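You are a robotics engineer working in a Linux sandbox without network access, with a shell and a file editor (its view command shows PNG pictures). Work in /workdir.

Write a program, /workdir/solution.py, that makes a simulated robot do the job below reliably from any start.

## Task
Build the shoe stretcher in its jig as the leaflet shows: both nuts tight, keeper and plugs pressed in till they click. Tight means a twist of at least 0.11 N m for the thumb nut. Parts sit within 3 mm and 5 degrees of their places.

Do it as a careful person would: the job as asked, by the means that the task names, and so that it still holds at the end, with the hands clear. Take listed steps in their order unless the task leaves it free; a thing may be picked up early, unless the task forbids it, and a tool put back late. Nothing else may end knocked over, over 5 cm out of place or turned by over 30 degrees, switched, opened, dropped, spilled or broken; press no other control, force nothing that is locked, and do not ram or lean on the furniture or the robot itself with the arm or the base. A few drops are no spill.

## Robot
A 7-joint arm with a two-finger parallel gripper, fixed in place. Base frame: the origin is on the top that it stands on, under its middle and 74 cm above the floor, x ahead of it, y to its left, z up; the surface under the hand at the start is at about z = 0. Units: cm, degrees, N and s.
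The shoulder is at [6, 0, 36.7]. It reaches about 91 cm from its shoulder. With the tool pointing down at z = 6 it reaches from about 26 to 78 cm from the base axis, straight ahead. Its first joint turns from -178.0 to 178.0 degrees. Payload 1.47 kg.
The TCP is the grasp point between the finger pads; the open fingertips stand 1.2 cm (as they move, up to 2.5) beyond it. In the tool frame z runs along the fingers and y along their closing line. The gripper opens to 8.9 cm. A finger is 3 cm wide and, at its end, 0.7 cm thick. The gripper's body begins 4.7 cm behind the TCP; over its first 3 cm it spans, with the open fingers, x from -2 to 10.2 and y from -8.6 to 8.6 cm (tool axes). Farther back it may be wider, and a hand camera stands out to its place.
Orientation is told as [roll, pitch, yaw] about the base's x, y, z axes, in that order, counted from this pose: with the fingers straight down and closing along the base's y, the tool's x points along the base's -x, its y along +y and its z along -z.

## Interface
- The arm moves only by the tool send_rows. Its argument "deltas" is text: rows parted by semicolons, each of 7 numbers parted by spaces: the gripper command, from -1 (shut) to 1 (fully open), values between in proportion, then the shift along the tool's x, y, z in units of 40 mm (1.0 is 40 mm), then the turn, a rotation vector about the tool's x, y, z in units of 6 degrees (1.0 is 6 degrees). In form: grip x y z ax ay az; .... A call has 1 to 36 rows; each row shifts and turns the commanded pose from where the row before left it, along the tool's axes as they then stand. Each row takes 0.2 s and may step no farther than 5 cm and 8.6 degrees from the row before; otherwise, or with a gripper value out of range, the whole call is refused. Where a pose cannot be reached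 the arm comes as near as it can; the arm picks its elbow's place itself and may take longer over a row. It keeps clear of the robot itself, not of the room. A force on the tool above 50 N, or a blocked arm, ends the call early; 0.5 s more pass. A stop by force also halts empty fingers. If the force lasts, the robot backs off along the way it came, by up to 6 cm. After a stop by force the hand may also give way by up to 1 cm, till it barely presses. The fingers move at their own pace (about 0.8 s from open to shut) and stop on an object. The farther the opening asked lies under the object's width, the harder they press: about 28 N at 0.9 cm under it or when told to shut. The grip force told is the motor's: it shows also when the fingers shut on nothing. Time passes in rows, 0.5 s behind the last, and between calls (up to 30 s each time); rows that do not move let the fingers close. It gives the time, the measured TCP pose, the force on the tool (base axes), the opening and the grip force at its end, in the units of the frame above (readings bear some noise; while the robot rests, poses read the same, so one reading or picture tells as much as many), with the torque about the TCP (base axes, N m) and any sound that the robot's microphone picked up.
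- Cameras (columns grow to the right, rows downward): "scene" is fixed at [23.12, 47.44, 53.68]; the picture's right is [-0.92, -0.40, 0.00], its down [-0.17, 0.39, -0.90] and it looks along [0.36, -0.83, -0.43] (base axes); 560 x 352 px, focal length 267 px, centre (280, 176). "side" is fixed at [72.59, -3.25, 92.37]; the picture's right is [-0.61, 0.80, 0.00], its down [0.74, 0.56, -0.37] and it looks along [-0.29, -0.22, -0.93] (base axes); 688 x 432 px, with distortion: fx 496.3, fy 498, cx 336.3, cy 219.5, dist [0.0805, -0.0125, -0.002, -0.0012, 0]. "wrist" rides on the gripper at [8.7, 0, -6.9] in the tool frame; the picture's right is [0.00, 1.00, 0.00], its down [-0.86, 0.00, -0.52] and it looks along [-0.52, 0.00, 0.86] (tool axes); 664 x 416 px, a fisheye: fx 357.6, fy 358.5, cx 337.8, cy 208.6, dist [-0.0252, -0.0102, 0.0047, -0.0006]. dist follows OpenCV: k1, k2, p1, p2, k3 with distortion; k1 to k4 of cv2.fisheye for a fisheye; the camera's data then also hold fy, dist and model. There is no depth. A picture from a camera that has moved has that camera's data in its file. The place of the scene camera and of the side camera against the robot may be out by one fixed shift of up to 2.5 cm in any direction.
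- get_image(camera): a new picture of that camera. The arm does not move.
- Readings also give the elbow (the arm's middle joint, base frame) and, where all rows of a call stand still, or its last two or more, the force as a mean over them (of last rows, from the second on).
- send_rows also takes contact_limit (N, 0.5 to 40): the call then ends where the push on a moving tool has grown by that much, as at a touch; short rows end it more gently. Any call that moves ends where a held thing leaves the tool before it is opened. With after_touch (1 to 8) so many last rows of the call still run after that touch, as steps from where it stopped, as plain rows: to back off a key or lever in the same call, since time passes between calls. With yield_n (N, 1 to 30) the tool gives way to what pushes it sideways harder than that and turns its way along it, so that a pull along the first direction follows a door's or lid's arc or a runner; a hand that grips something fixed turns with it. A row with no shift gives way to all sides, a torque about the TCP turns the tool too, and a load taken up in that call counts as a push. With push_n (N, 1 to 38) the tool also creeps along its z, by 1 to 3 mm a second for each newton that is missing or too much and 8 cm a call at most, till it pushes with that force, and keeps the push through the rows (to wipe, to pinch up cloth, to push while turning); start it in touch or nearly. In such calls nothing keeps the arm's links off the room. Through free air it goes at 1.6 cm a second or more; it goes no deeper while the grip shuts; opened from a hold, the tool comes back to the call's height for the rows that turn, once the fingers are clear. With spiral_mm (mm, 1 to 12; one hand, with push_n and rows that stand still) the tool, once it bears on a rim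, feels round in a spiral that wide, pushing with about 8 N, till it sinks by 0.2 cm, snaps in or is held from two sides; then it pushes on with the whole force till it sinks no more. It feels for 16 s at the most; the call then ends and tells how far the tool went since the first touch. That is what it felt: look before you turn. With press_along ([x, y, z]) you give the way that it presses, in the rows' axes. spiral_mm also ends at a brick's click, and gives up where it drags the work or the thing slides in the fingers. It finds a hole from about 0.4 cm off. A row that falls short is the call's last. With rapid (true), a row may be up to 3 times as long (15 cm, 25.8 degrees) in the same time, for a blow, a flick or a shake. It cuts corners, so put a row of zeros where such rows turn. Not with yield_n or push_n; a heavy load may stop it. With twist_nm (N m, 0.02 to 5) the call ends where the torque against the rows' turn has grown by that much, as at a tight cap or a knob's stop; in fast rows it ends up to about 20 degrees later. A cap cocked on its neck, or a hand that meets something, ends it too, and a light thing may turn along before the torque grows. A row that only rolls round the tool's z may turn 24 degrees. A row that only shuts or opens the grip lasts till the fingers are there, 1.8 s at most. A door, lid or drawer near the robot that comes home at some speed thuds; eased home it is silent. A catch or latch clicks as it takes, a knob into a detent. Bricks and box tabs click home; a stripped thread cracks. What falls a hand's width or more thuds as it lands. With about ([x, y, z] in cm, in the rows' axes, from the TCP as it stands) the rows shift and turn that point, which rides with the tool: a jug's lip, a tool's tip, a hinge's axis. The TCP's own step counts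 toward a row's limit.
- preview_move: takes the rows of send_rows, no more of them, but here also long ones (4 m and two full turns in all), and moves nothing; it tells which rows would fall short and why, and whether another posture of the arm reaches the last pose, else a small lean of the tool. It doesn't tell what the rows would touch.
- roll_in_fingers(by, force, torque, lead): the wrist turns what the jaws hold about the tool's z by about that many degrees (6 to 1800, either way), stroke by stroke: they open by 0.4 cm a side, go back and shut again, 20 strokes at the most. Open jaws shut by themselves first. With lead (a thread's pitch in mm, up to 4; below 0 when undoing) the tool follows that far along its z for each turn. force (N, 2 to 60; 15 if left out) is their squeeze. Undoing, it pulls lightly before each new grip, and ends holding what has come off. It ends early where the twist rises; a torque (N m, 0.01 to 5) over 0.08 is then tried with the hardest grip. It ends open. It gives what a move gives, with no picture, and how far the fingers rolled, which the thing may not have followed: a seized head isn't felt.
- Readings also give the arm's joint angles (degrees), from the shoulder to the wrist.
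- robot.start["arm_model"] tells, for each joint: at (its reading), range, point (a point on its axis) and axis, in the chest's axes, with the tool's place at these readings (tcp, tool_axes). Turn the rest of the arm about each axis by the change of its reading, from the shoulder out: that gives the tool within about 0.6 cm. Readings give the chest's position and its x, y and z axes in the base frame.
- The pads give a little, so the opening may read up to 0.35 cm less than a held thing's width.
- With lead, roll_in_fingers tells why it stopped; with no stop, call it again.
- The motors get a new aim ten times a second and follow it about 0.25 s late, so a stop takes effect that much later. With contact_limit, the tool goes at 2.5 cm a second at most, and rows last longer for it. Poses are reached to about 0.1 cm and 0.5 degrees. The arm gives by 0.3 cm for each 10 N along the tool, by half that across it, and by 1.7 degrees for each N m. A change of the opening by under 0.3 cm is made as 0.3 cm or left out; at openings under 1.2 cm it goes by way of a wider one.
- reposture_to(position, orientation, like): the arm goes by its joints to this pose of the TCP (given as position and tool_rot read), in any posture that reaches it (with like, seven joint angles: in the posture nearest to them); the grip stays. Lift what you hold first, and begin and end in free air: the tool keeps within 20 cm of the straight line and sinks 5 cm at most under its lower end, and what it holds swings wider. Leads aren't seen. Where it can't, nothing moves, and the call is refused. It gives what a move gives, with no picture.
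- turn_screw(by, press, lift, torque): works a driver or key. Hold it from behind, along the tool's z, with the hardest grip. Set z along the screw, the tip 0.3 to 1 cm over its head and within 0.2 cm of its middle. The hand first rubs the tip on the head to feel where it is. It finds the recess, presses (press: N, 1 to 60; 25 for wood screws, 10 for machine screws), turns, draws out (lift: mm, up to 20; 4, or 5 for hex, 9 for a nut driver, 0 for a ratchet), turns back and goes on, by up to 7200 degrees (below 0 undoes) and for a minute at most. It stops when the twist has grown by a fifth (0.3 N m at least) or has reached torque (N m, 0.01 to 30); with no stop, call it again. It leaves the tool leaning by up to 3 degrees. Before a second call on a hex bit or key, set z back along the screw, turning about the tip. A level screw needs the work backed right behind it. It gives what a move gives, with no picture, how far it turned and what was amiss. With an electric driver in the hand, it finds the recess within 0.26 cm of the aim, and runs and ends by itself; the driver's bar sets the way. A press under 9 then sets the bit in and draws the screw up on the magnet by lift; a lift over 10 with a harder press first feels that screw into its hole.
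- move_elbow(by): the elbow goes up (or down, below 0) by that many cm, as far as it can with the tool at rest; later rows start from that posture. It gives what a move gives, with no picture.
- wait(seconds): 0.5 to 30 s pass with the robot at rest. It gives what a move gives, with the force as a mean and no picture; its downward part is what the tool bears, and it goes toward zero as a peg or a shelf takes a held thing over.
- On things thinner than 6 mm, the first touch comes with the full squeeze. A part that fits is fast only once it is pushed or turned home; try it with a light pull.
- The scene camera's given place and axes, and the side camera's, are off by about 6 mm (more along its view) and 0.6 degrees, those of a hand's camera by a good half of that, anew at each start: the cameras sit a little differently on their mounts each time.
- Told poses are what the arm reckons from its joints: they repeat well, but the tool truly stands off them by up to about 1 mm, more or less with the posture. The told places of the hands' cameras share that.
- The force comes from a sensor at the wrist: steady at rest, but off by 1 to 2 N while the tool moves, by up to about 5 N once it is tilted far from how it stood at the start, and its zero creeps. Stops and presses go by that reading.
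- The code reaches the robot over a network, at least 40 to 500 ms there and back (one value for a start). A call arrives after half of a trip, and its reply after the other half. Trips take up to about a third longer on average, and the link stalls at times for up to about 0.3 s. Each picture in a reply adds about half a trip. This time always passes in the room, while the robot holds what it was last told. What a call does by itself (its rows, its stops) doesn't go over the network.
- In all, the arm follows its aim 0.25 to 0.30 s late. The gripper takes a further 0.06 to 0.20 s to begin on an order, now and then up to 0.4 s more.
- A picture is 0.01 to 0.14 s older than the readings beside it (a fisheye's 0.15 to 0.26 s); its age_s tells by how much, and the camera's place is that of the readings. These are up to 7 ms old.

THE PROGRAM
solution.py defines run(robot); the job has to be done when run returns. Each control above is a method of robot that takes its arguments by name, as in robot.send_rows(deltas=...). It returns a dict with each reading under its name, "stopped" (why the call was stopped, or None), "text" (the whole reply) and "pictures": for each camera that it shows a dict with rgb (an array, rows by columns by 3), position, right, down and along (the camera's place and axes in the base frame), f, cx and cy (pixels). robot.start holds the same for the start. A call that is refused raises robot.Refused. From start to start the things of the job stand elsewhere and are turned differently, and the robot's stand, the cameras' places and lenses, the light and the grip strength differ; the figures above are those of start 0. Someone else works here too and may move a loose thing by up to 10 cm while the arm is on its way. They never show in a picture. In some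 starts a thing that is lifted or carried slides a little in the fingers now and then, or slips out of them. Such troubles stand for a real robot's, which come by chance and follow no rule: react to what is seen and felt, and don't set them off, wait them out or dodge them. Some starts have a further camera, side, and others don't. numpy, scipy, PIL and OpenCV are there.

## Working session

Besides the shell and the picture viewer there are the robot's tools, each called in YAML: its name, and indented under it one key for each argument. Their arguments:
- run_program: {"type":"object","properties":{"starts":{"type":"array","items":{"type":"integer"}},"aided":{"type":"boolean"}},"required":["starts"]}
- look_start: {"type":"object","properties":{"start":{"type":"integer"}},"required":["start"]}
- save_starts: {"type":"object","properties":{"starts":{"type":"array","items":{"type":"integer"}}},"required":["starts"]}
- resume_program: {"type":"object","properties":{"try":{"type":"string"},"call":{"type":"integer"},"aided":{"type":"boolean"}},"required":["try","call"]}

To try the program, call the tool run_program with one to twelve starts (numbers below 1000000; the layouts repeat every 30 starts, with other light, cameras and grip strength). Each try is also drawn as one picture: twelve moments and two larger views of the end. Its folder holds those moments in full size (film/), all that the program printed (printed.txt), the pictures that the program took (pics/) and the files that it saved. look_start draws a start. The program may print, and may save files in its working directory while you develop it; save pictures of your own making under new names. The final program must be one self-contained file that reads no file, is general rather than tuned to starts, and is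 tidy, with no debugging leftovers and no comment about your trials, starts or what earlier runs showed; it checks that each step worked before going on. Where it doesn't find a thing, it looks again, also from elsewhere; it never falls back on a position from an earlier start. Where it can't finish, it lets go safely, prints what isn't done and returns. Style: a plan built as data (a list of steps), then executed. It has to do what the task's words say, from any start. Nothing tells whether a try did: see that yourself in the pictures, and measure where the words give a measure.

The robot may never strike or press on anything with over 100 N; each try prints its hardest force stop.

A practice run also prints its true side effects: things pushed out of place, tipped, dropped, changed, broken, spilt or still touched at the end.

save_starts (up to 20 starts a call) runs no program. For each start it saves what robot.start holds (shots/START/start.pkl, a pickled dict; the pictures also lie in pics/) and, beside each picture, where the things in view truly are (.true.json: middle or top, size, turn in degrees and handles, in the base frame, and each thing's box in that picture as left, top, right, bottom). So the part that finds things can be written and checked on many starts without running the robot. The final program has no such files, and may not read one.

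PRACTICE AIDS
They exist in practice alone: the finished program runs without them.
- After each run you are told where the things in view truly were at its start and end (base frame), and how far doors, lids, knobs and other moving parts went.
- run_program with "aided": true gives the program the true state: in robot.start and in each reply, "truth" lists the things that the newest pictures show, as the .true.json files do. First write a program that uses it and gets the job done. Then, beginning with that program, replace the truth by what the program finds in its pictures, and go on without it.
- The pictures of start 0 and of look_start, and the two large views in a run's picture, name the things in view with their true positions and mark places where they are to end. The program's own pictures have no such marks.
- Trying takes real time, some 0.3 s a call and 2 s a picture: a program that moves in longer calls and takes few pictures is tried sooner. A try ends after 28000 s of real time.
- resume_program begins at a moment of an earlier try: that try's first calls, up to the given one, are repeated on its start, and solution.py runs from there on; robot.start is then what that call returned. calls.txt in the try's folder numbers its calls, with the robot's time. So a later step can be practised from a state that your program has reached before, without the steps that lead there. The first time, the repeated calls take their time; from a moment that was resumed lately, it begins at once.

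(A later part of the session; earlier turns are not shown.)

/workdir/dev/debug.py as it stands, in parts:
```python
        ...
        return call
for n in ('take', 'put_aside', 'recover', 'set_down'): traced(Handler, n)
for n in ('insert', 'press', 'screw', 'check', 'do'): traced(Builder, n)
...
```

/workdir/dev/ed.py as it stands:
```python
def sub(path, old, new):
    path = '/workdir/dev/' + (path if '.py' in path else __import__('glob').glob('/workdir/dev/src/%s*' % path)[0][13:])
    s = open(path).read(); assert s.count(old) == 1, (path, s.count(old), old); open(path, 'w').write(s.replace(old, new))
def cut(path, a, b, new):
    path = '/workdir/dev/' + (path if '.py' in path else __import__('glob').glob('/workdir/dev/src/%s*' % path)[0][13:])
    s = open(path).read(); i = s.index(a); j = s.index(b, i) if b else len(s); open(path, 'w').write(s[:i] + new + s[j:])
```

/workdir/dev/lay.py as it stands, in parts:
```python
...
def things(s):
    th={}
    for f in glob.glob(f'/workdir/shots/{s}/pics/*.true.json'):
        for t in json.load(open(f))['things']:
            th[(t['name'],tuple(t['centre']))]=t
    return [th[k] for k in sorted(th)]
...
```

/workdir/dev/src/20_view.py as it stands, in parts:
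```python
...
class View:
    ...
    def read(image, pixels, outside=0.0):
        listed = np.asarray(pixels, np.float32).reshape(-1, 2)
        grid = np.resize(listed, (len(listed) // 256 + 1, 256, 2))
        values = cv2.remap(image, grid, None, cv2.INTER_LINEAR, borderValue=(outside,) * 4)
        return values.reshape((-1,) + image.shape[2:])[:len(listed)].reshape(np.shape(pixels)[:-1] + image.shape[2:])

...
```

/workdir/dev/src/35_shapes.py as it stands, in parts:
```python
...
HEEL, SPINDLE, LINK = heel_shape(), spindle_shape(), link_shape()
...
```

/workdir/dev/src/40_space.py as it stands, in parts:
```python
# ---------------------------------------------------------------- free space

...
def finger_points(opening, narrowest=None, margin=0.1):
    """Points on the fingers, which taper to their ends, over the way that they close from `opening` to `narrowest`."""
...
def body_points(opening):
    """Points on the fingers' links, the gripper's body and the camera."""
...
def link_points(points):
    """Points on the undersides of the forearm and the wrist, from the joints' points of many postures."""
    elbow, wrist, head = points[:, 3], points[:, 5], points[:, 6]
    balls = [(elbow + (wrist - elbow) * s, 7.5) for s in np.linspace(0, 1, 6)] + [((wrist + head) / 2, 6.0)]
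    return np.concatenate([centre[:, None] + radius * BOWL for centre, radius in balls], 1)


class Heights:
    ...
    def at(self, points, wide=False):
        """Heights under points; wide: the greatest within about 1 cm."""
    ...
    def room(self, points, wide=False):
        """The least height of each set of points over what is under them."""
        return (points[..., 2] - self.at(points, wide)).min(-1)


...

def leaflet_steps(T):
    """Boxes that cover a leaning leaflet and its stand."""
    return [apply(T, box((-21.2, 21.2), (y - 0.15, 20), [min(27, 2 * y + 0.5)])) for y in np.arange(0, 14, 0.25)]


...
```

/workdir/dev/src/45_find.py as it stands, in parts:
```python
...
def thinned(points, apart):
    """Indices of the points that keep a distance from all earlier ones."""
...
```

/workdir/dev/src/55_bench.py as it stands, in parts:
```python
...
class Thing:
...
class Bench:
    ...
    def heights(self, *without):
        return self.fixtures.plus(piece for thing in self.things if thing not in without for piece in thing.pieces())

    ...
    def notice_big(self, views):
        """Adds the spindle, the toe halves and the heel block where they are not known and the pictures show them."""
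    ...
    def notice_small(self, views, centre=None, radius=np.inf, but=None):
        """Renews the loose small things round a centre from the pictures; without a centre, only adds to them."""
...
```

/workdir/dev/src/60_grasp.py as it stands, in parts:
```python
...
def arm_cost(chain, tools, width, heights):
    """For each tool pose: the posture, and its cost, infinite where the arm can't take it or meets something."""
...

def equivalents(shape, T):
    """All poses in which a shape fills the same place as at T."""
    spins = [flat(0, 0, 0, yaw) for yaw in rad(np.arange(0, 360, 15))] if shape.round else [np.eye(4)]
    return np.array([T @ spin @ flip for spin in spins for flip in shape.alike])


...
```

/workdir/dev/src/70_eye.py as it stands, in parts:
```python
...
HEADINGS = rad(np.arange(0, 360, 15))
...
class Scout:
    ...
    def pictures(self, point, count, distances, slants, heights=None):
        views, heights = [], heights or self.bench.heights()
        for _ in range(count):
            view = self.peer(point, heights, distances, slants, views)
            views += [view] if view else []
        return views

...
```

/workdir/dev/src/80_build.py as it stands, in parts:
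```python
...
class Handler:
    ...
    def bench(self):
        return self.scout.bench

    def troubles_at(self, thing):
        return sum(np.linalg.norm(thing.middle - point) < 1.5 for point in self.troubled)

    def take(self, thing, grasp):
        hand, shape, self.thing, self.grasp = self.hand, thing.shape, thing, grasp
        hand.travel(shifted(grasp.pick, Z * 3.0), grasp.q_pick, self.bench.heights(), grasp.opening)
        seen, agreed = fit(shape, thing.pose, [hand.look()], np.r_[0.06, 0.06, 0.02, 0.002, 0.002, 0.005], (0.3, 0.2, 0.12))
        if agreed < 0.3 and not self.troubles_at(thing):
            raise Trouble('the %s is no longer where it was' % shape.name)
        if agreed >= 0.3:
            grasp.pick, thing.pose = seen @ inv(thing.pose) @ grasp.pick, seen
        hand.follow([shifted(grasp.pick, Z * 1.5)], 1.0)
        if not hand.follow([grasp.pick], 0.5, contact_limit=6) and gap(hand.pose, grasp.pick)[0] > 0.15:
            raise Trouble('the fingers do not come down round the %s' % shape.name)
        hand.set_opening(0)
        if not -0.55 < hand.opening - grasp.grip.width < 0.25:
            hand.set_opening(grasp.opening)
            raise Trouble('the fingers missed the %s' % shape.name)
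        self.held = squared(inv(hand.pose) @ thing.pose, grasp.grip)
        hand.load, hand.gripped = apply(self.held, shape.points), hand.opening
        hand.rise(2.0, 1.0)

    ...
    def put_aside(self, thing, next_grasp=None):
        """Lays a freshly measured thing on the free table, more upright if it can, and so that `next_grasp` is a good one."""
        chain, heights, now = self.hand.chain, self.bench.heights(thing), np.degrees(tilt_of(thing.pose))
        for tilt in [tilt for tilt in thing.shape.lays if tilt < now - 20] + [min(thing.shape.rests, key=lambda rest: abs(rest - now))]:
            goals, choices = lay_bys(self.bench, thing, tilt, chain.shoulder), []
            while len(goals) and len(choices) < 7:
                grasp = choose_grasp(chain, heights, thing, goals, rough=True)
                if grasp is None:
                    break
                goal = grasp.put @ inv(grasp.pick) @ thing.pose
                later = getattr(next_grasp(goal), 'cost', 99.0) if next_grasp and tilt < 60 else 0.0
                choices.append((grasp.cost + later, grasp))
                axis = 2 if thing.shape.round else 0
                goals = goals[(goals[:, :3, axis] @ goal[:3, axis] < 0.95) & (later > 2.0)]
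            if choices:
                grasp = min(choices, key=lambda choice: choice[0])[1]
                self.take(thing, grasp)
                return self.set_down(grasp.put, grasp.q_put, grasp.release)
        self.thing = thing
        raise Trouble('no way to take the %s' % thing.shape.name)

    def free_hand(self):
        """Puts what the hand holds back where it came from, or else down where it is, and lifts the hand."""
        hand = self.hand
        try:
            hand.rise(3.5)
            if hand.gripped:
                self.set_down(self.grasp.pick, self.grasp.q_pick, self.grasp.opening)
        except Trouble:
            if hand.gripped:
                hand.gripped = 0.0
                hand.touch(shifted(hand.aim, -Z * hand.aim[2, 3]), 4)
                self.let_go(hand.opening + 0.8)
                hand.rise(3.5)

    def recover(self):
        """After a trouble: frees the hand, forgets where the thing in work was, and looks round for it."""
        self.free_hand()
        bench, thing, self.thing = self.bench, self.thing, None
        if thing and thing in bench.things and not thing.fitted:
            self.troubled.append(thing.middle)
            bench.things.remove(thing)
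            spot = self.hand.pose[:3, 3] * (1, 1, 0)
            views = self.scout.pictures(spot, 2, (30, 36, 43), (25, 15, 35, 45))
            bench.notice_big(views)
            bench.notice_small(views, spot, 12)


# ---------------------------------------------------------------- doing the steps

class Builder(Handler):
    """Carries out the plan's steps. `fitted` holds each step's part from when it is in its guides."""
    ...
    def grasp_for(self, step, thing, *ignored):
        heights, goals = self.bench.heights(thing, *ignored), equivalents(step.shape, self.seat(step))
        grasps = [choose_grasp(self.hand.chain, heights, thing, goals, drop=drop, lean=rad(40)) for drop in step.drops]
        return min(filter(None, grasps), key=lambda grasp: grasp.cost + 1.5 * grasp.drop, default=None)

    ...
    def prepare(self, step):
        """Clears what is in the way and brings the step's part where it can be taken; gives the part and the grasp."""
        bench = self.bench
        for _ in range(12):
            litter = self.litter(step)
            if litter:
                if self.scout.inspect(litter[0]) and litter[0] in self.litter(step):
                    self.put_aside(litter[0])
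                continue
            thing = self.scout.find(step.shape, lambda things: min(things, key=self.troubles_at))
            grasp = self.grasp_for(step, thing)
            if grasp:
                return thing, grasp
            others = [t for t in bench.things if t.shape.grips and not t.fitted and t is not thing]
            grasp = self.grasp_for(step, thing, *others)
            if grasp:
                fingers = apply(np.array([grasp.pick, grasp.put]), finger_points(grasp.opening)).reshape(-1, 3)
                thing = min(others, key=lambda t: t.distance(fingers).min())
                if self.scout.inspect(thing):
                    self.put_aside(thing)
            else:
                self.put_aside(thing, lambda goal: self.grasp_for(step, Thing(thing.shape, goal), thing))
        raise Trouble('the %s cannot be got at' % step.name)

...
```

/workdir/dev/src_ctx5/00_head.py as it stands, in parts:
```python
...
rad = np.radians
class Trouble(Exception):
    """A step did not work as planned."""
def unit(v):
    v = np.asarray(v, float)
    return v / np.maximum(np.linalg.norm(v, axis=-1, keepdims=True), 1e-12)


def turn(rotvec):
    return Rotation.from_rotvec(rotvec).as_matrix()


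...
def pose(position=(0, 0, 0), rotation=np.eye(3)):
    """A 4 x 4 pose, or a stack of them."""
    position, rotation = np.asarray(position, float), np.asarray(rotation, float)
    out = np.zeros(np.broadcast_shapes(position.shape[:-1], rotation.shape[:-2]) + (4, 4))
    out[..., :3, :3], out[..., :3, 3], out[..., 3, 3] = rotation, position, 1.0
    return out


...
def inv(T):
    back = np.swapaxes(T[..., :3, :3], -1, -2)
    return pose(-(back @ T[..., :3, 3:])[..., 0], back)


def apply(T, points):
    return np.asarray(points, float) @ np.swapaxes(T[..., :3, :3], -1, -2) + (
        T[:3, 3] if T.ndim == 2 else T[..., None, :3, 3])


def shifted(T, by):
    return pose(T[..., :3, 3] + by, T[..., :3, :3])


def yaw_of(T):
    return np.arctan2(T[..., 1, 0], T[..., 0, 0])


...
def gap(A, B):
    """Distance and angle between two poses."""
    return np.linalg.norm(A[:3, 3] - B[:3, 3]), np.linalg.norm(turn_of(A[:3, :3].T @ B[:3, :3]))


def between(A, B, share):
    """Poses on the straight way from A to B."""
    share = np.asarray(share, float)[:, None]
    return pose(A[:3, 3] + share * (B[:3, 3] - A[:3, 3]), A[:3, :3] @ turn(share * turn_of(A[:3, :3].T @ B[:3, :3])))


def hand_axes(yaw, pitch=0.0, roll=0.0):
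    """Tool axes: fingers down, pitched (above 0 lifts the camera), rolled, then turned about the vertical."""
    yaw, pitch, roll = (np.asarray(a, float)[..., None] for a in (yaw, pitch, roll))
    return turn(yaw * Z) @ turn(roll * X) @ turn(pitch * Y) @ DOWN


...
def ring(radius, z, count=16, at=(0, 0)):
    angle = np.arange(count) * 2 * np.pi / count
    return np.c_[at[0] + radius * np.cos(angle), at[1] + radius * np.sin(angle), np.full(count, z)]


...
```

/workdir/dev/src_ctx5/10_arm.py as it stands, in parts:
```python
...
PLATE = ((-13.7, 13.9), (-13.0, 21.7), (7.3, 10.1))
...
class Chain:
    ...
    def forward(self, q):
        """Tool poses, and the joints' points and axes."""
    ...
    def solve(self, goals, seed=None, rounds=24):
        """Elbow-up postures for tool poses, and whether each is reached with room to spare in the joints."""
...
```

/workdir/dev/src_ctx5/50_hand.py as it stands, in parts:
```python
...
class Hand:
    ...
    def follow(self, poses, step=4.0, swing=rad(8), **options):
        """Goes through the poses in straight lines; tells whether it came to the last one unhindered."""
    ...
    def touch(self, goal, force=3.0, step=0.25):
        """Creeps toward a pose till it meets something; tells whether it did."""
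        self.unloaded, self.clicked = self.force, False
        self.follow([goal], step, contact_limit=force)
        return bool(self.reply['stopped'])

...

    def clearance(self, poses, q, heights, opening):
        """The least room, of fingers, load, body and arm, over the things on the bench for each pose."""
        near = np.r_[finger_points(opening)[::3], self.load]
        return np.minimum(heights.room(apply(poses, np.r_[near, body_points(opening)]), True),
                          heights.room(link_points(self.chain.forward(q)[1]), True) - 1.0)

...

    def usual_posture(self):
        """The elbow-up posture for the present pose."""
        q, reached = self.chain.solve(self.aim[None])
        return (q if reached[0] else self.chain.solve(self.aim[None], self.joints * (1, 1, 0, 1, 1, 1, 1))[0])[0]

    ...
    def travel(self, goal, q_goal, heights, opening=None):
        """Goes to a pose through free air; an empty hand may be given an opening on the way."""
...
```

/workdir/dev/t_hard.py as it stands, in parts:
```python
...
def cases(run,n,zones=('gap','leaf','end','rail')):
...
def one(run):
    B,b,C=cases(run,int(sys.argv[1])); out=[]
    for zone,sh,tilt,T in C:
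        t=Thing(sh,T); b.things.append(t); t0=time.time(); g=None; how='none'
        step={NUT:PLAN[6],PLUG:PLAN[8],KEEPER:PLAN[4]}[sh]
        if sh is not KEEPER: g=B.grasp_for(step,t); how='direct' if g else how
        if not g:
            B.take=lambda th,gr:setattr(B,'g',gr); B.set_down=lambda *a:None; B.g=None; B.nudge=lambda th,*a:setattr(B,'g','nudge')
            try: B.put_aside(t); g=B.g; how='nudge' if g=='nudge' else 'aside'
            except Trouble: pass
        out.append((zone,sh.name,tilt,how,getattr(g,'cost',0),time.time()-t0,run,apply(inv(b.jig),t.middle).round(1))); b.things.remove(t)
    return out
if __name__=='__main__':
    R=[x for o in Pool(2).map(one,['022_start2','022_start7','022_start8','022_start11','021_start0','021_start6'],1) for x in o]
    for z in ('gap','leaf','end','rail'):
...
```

```bash
cd /workdir/dev; export OMP_NUM_THREADS=1; python - <<'E'
from ed import *
cut('50', "    def clearance(self", "    def usual_posture", '''    def rooms(self, poses, q, heights, opening):
        """For each pose: the room that each point of fingers, load, body and arm has over the things on the bench."""
        points = np.concatenate([apply(poses, np.r_[finger_points(opening)[::3], self.load, body_points(opening)]),
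                                 link_points(self.chain.forward(q)[1]) - Z], 1)
        return points[..., 2] - heights.at(points, True)

    def clearance(self, poses, q, heights, opening):
        return self.rooms(poses, q, heights, opening).min(1)

    def exits(self, T, q, heights):
        """Free ways up from a pose, straight or toward the middle of the arm's range, each as (poses, last posture)."""
        out = T[:2, 3] - self.chain.shoulder[:2]
        radius = np.linalg.norm(out)
        slide = np.r_[unit(out) * (max(38 - radius, 8) if radius < 52 else min(66 - radius, -8)), 0]
        shifts = [(slide, slide + Z * lift) for lift in (4, 13, 28)]
        if not under_plate(apply(T, self.load)):
            shifts += [(0 * Z, Z * lift) for lift in (0, 4, 8, 13, 20, 28, 36)]
            shifts += [(Z * first, Z * lift + slide) for first, lift in ((0, 4), (2, 6), (4, 8), (8, 13), (4, 20), (8, 30))]
        ways = [[T, shifted(T, first), shifted(T, last)] for first, last in shifts]
        fine = np.concatenate([between(a, b, np.linspace(0.2, 1, 5)) for way in ways for a, b in zip(way, way[1:])])
        postures, free = self.chain.solve(fine, q, 16)
        at_first = self.rooms(T[None], q[None], heights, self.opening)
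        rooms = self.rooms(fine, postures, heights, self.opening)
        free &= (rooms > np.minimum(at_first - 0.01, 0.8)).all(1) | (np.linalg.norm((fine - T)[:, :2, 3], axis=1) < 0.01)
        return [(way[1:], last) for way, last, ok in zip(ways, postures[9::10], free.reshape(-1, 10).all(1)) if ok]

''')
sub('40', "def leaflet_steps(T):", '''def under_plate(points):
    """Whether any of the points lies under the raised plate, or nearly."""
    low, high = np.array(PLATE).T
    return ((points[:, :2] > low[:2] - 0.8) & (points[:, :2] < high[:2] + 0.8) & (points[:, 2:] < low[2])).all(1).any()


def leaflet_steps(T):''')
sub('60', "def equivalents(shape, T):", '''def choose_nudge(chain, heights, thing, ahead):
    """How the shut fingertips can slide a hemmed-in small thing into the open: tool pose, posture and shift; or None."""
    body = thing.middle + 0.7 * (apply(thing.pose, thing.shape.points) - thing.middle)
    floor, fingers = apply(thing.pose, thing.shape.points)[:, 2].min(), finger_points(0, margin=0.05)

    def hemmed(point):
        around = point * (1, 1, 0) + np.r_[ring(1.8, floor + 0.4), ring(2.8, floor + 0.4), ring(5.5, floor + 8)]
        return (around[:, 2] < heights.at(around)).mean()

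    pushes = [(3 * hemmed(thing.middle + length * way) + 0.03 * length, length, way)
              for way in turn((ahead + HEADINGS)[:, None] * Z)[:, :, 0] for length in (3, 5, 8, 12, 16, 20, 25)
              if heights.room(np.concatenate([body + s * way for s in np.arange(0.5, length + 1, 0.5)])) > 0]
    for cost, length, way in sorted(pushes, key=lambda push: push[0]):
        if cost - 0.03 * length > 3 * hemmed(thing.middle) - 0.4:
            continue
        yaw, pitch, roll = (v.ravel() for v in np.meshgrid(math.atan2(way[1], way[0]) + HEADINGS[::6],
                                                           rad([0, -20, 20, -40, 40]), rad([0, -15, 15, -30, 30, -45, 45])))
        axes = hand_axes(yaw, pitch, roll)
        points = fingers @ np.swapaxes(axes, 1, 2)
        rise = points[..., 2] - points[..., 2].min(1, keepdims=True)
        tips = (points * (rise < 0.6)[..., None]).sum(1) / (rise < 0.6).sum(1)[:, None]
        front = np.where(rise < 2.0, (points - tips[:, None]) @ way, 0).max(1)
        behind = ((thing.middle - body) @ way).max() / 0.7 + 0.4
        tools = pose((thing.middle - tips - (front + behind)[:, None] * way) * (1, 1, 0)
                     + Z * (floor + 0.25 - points[..., 2].min(1, keepdims=True)), axes)
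        shift, costs = (length + 0.4) * way, abs(pitch) + abs(roll) + 0.3 * abs(axes[:, :, 0] @ way)
        for share in np.linspace(1, 0, 2 * length):
            costs[heights.room(apply(shifted(tools, share * shift), fingers)) < 0.1] = np.inf
        for share in (1, 0.75, 0.5, 0.25, 0) if np.isfinite(costs.min()) else ():
            q, strain = arm_cost(chain, shifted(tools, share * shift), -1.0, heights)
            costs += strain / 5
        if np.isfinite(costs.min()):
            return tools[costs.argmin()], q[costs.argmin()], shift
    return None


def equivalents(shape, T):''')
sub('80', """        self.thing = thing
        raise Trouble('no way to take the %s' % thing.shape.name)
""", """        self.thing = thing
        if not self.nudge(thing):
            raise Trouble('no way to take the %s' % thing.shape.name)

    def nudge(self, thing):
        \"\"\"Slides a hemmed-in small thing into the open with the shut fingertips; tells whether there is a way to.\"\"\"
        hand, bench, self.thing = self.hand, self.bench, thing
        push = thing.shape.size < 3.5 and choose_nudge(hand.chain, bench.heights(thing), thing, yaw_of(bench.jig))
        if push:
            tool, q, shift = push
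            hand.travel(shifted(tool, Z * 3.0), q, bench.heights(), 0.0)
            if not hand.touch(tool, 6, 0.5) or gap(hand.pose, tool)[0] < 0.3:
                hand.touch(shifted(hand.aim, shift), 10, 0.5)
            thing.pose = shifted(thing.pose, (hand.pose - tool)[:3, 3] * (1, 1, 0))
            hand.follow([shifted(hand.aim, -0.3 * unit(shift))])
            hand.rise(3.0)
        return bool(push)
""")
sub('80', "and gap(hand.pose, grasp.pick)[0] > 0.15:", "and gap(hand.pose, grasp.pick)[0] > 0.3:")
sub('80', """            grasp = self.grasp_for(step, thing)
            if grasp:
                return thing, grasp
""", """            if self.troubles_at(thing) % 3 == 2 and thing.shape is not LINK and self.nudge(thing):
                continue
            grasp = self.grasp_for(step, thing)
            if grasp:
                return thing, grasp
""")
cut('80', "    def recover(self):", "# ------", '''    def recover(self):
        """After a trouble: frees the hand, forgets where the thing in work was, and looks round there and where it happened."""
        places = [self.hand.pose[:3, 3] * (1, 1, 0)]
        self.free_hand()
        bench, thing, self.thing = self.bench, self.thing, None
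        if thing and thing in bench.things and not thing.fitted:
            self.troubled.append(thing.middle)
            bench.things.remove(thing)
            places = np.array([thing.middle * (1, 1, 0)] + places)
            for spot in places[thinned(places, 8.0)]:
                views = self.scout.pictures(spot, 2, (30, 36, 43), (25, 15, 35, 45))
                bench.notice_big(views)
                bench.notice_small(views, spot, 12)


''')
sub('t_hard.py', "B.nudge=lambda th,*a:setattr(B,'g','nudge')", "B.nudge=lambda th:choose_nudge(B.hand.chain,b.heights(th),th,yaw_of(b.jig)) and not setattr(B,'g','nudge')")
sub('debug.py', "for n in ('take', 'put_aside',", "for n in ('take', 'nudge', 'put_aside',")
sub('sm', "            elif s.startswith('> insert')", "            elif s.startswith('> nudge'): out.append('NUDGE')\n            elif s.startswith('> insert')")
E
timeout 550 python t_hard.py 8
```

```text
gap {'direct': 19, 'nudge': 7, 'aside': 20, 'none': 2} cost 5.4 time 0.5 max 2.2 {'nut0': 1, 'nut90': 1}
leaf {'direct': 22, 'nudge': 9, 'aside': 12, 'none': 5} cost 5.5 time 0.6 max 1.5 {'lug93': 1, 'lug51': 3, 'nut90': 1}
end {'aside': 14, 'none': 8, 'direct': 26} cost 3.6 time 0.7 max 4.4 {'lug51': 2, 'lug93': 2, 'per90': 3, 'lug0': 1}
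rail {'aside': 22, 'direct': 26} cost 4.6 time 1.2 max 24.1 {}Traceback (most recent call last):
  File "<stdin>", line 121, in <module>
  File "/workdir/dev/ed.py", line 2, in sub
    path = '/workdir/dev/' + (path if '.py' in path else __import__('glob').glob('/workdir/dev/src/%s*' % path)[0][13:])
                                                         ~~~~~~~~~~~~~~~~~~~~~~~~~~~~~~~~~~~~~~~~~~~~~~~~~~~~~~^^^
IndexError: list index out of range
```

```bash
cd /workdir/dev; export OMP_NUM_THREADS=1; sed -i "s|^            elif s.startswith('> insert')|            elif s.startswith('> nudge'): out.append('NUDGE')\n&|" sm; cat >> t_hard.py <<'E'
    for x in R:
        if x[3]=='none': print(x[0],x[1],x[2],x[6],x[7])
E
cat > t_x.py <<'E'
exec(open('/workdir/dev/t_hard.py').read().split("def one")[0])
src=open('/workdir/dev/src/60_grasp.py').read(); src=src[src.index('def choose_nudge'):src.index('def equivalents')]
src=src.replace("    for cost, length, way in sorted","    LOG.append('pushes %d hem %.2f'%(len(pushes),hemmed(thing.middle)))\n    for cost, length, way in sorted").replace("        for share in (1, 0.75","        LOG.append('f%d'%np.isfinite(costs).sum())\n        for share in (1, 0.75")
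exec(src)
for run in ['022_start2','022_start7','022_start8','022_start11','021_start0','021_start6']:
    B,b,C=cases(run,8); n=0
    for zone,sh,tilt,T in C[:24]:
        LOG=[]; t=Thing(sh,T); r=choose_nudge(B.hand.chain,b.heights(),t,yaw_of(b.jig))
        if not r: print(run,zone,sh.name,tilt,apply(inv(b.leaflet if zone!='gap' else b.jig),t.middle).round(1),' '.join(LOG)[:70])
E
timeout 500 python t_x.py | grep -v 'hem 0.0\|hem 0.1'
```

```text
022_start2 gap plug 0 [-6.1  7.9  1.3] pushes 16 hem 0.40 f0 f0 f0 f0
022_start2 leaf thumb nut 0 [-6.4 -0.9  0.5] pushes 12 hem 0.38
022_start2 end plug 51 [22.6  7.6  1. ] pushes 58 hem 0.31 f0 f0 f0 f0 f0 f0 f0 f0 f0 f0 f0 f0 f0 f0 f0 f0 f0 
022_start2 end plug 0 [22.6  3.6  1.3] pushes 61 hem 0.27 f0 f0 f0 f0 f0 f0 f0 f0 f0 f0 f0 f0 f0 f0 f0 f0 f0 
022_start2 end plug 93 [22.6  1.8  0.9] pushes 57 hem 0.21 f0 f0 f0 f0 f0 f0 f0 f0 f0 f0 f0 f0 f0 f0 f0 f0 f0 
022_start7 gap plug 93 [-6.   6.9  0.9] pushes 14 hem 0.42 f0 f0 f0 f0 f0
022_start7 gap keeper 90 [10.5  6.9  0.9] pushes 14 hem 0.42 f0 f0 f0 f0 f0
022_start7 leaf plug 0 [-6.1 -1.8  1.3] pushes 18 hem 0.46 f0 f0 f0 f0
022_start7 leaf plug 0 [11.7 -1.7  1.3] pushes 16 hem 0.48 f0 f0 f0 f0
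022_start7 leaf plug 93 [-6.4 -0.8  0.9] pushes 14 hem 0.52 f0 f0 f0 f10
022_start7 leaf keeper 0 [18.7 -0.7  1.2] pushes 15 hem 0.50 f0 f0 f0 f0 f0 f0 f0
022_start7 leaf keeper 0 [-7.9 -0.7  1.2] pushes 17 hem 0.52 f0 f0 f0 f0
022_start7 end plug 51 [22.6  3.5  1. ] pushes 56 hem 0.23 f0 f0 f0 f0 f0 f0 f0 f0 f0 f0 f0 f0 f0 f0 f0 f0 f0 
022_start8 gap plug 93 [4.3 6.8 0.9] pushes 16 hem 0.42 f0 f0 f0 f0 f0
022_start8 gap keeper 90 [-3.6  6.9  0.9] pushes 14 hem 0.42 f0 f0 f0 f0
022_start8 leaf plug 51 [-4.4 -0.9  1. ] pushes 11 hem 0.40 f8 f8 f8
022_start8 leaf thumb nut 90 [-10.1  -0.9   0.9] pushes 26 hem 0.42 f0 f0 f0 f0 f0 f0 f0 f0 f0 f0 f0 f0 f0 f0 f0 f0 f0 
022_start8 end plug 93 [22.9  3.7  0.9] pushes 58 hem 0.23 f0 f0 f0 f0 f0 f0 f0 f0 f0 f0 f0 f0 f0 f0 f0 f0 f0 
022_start11 gap keeper 90 [16.4  6.6  0.9] pushes 14 hem 0.29 f0 f0 f0 f0 f0 f0 f0 f0 f0 f0 f0 f0 f0 f0
022_start11 leaf plug 51 [-9.2 -0.9  1. ] pushes 11 hem 0.48
022_start11 leaf plug 0 [-0.  -0.7  1.3] pushes 16 hem 0.42 f0
022_start11 end plug 0 [23.   6.7  1.3] pushes 60 hem 0.21 f0 f0 f0 f0 f0 f0 f0 f0 f0 f0 f0 f0 f0 f0 f0 f0 f0 
022_start11 end plug 93 [22.1  1.1  0.9] pushes 56 hem 0.25 f0 f0 f0 f0 f0 f0 f0 f0 f0 f0 f0 f0 f0 f0 f0 f0 f0 
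021_start0 gap keeper 90 [14.2  6.6  0.9] pushes 17 hem 0.35 f0 f0 f0 f0 f0 f0 f0
021_start0 gap keeper 90 [-4.3  6.7  0.9] pushes 15 hem 0.42 f0 f0 f0 f0
021_start0 leaf plug 51 [ 2.5 -0.8  1. ] pushes 14 hem 0.40 f2 f2
021_start0 end thumb nut 0 [22.7  6.1  0.5] pushes 61 hem 0.27 f0 f0 f0 f0 f0 f0 f0 f0 f0 f0 f0 f0 f0 f0 f0 f0 f0 
021_start0 end plug 180 [22.1  7.9  0.6] pushes 59 hem 0.38 f0 f0 f0 f0 f0 f0 f0 f0 f0 f0 f0 f0 f0 f0 f0 f0 f0 
021_start0 end thumb nut 0 [22.5  6.   0.5] pushes 61 hem 0.31 f0 f0 f0 f0 f0 f0 f0 f0 f0 f0 f0 f0 f0 f0 f0 f0 f0 
021_start0 end thumb nut 90 [23.2  6.5  0.9] pushes 62 hem 0.21 f0 f0 f0 f0 f0 f0 f0 f0 f0 f0 f0 f0 f0 f0 f0 f0 f0 
021_start6 gap plug 51 [-16.    7.1   1. ] pushes 51 hem 0.27 f0 f0 f0 f0 f0 f0 f0 f0 f0 f0 f0 f0 f0 f0 f0 f0 f0 
021_start6 gap plug 93 [-15.8   7.    0.9] pushes 44 hem 0.29 f0 f0 f0 f0 f0 f0 f0 f0 f0 f0 f0 f0 f0 f0 f0 f0 f0 
021_start6 gap plug 93 [-15.7   8.2   0.9] pushes 57 hem 0.25 f0 f0 f0 f0 f0 f0 f0 f0 f0 f0 f0 f0 f0 f0 f0 f0 f0 
021_start6 gap thumb nut 0 [-15.7   8.    0.5] pushes 57 hem 0.25 f0 f0 f0 f0 f0 f0 f0 f0 f0 f0 f0 f0 f0 f0 f0 f0 f0 
021_start6 gap thumb nut 0 [-16.    7.4   0.5] pushes 51 hem 0.25 f0 f0 f0 f0 f0 f0 f0 f0 f0 f0 f0 f0 f0 f0 f0 f0 f0 
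021_start6 gap thumb nut 90 [-15.6   7.6   0.9] pushes 57 hem 0.29 f0 f0 f0 f0 f0 f0 f0 f0 f0 f0 f0 f0 f0 f0 f0 f0 f0 
021_start6 gap plug 0 [-15.3   7.8   1.4] pushes 51 hem 0.27 f0 f0 f0 f0 f0 f0 f0 f0 f0 f0 f0 f0 f0 f0 f0 f0 f0 
021_start6 gap plug 180 [-15.8   7.6   0.6] pushes 57 hem 0.27 f0 f0 f0 f0 f0 f0 f0 f0 f0 f0 f0 f0 f0 f0 f0 f0 f0 
021_start6 leaf plug 0 [ 5.8 -0.7  1.3] pushes 20 hem 0.42 f0 f0 f0 f0
021_start6 end plug 0 [22.1  4.5  1.3] pushes 58 hem 0.33 f0 f0 f0 f0 f0 f0 f0 f0 f0 f0 f0 f0 f0 f0 f0 f0 f0 
021_start6 end plug 0 [23.   6.   1.3] pushes 66 hem 0.25 f0 f0 f0 f0 f0 f0 f0 f0 f0 f0 f0 f0 f0 f0 f0 f0 f0 
```

```bash
cd /workdir/dev; wc -l src/*.py
```

```text
   108 src/00_head.py
    65 src/10_arm.py
   171 src/20_view.py
    98 src/30_jig.py
   144 src/35_shapes.py
   114 src/40_space.py
   397 src/45_find.py
   206 src/50_hand.py
   123 src/55_bench.py
   207 src/60_grasp.py
   123 src/70_eye.py
   403 src/80_build.py
  2159 total
```

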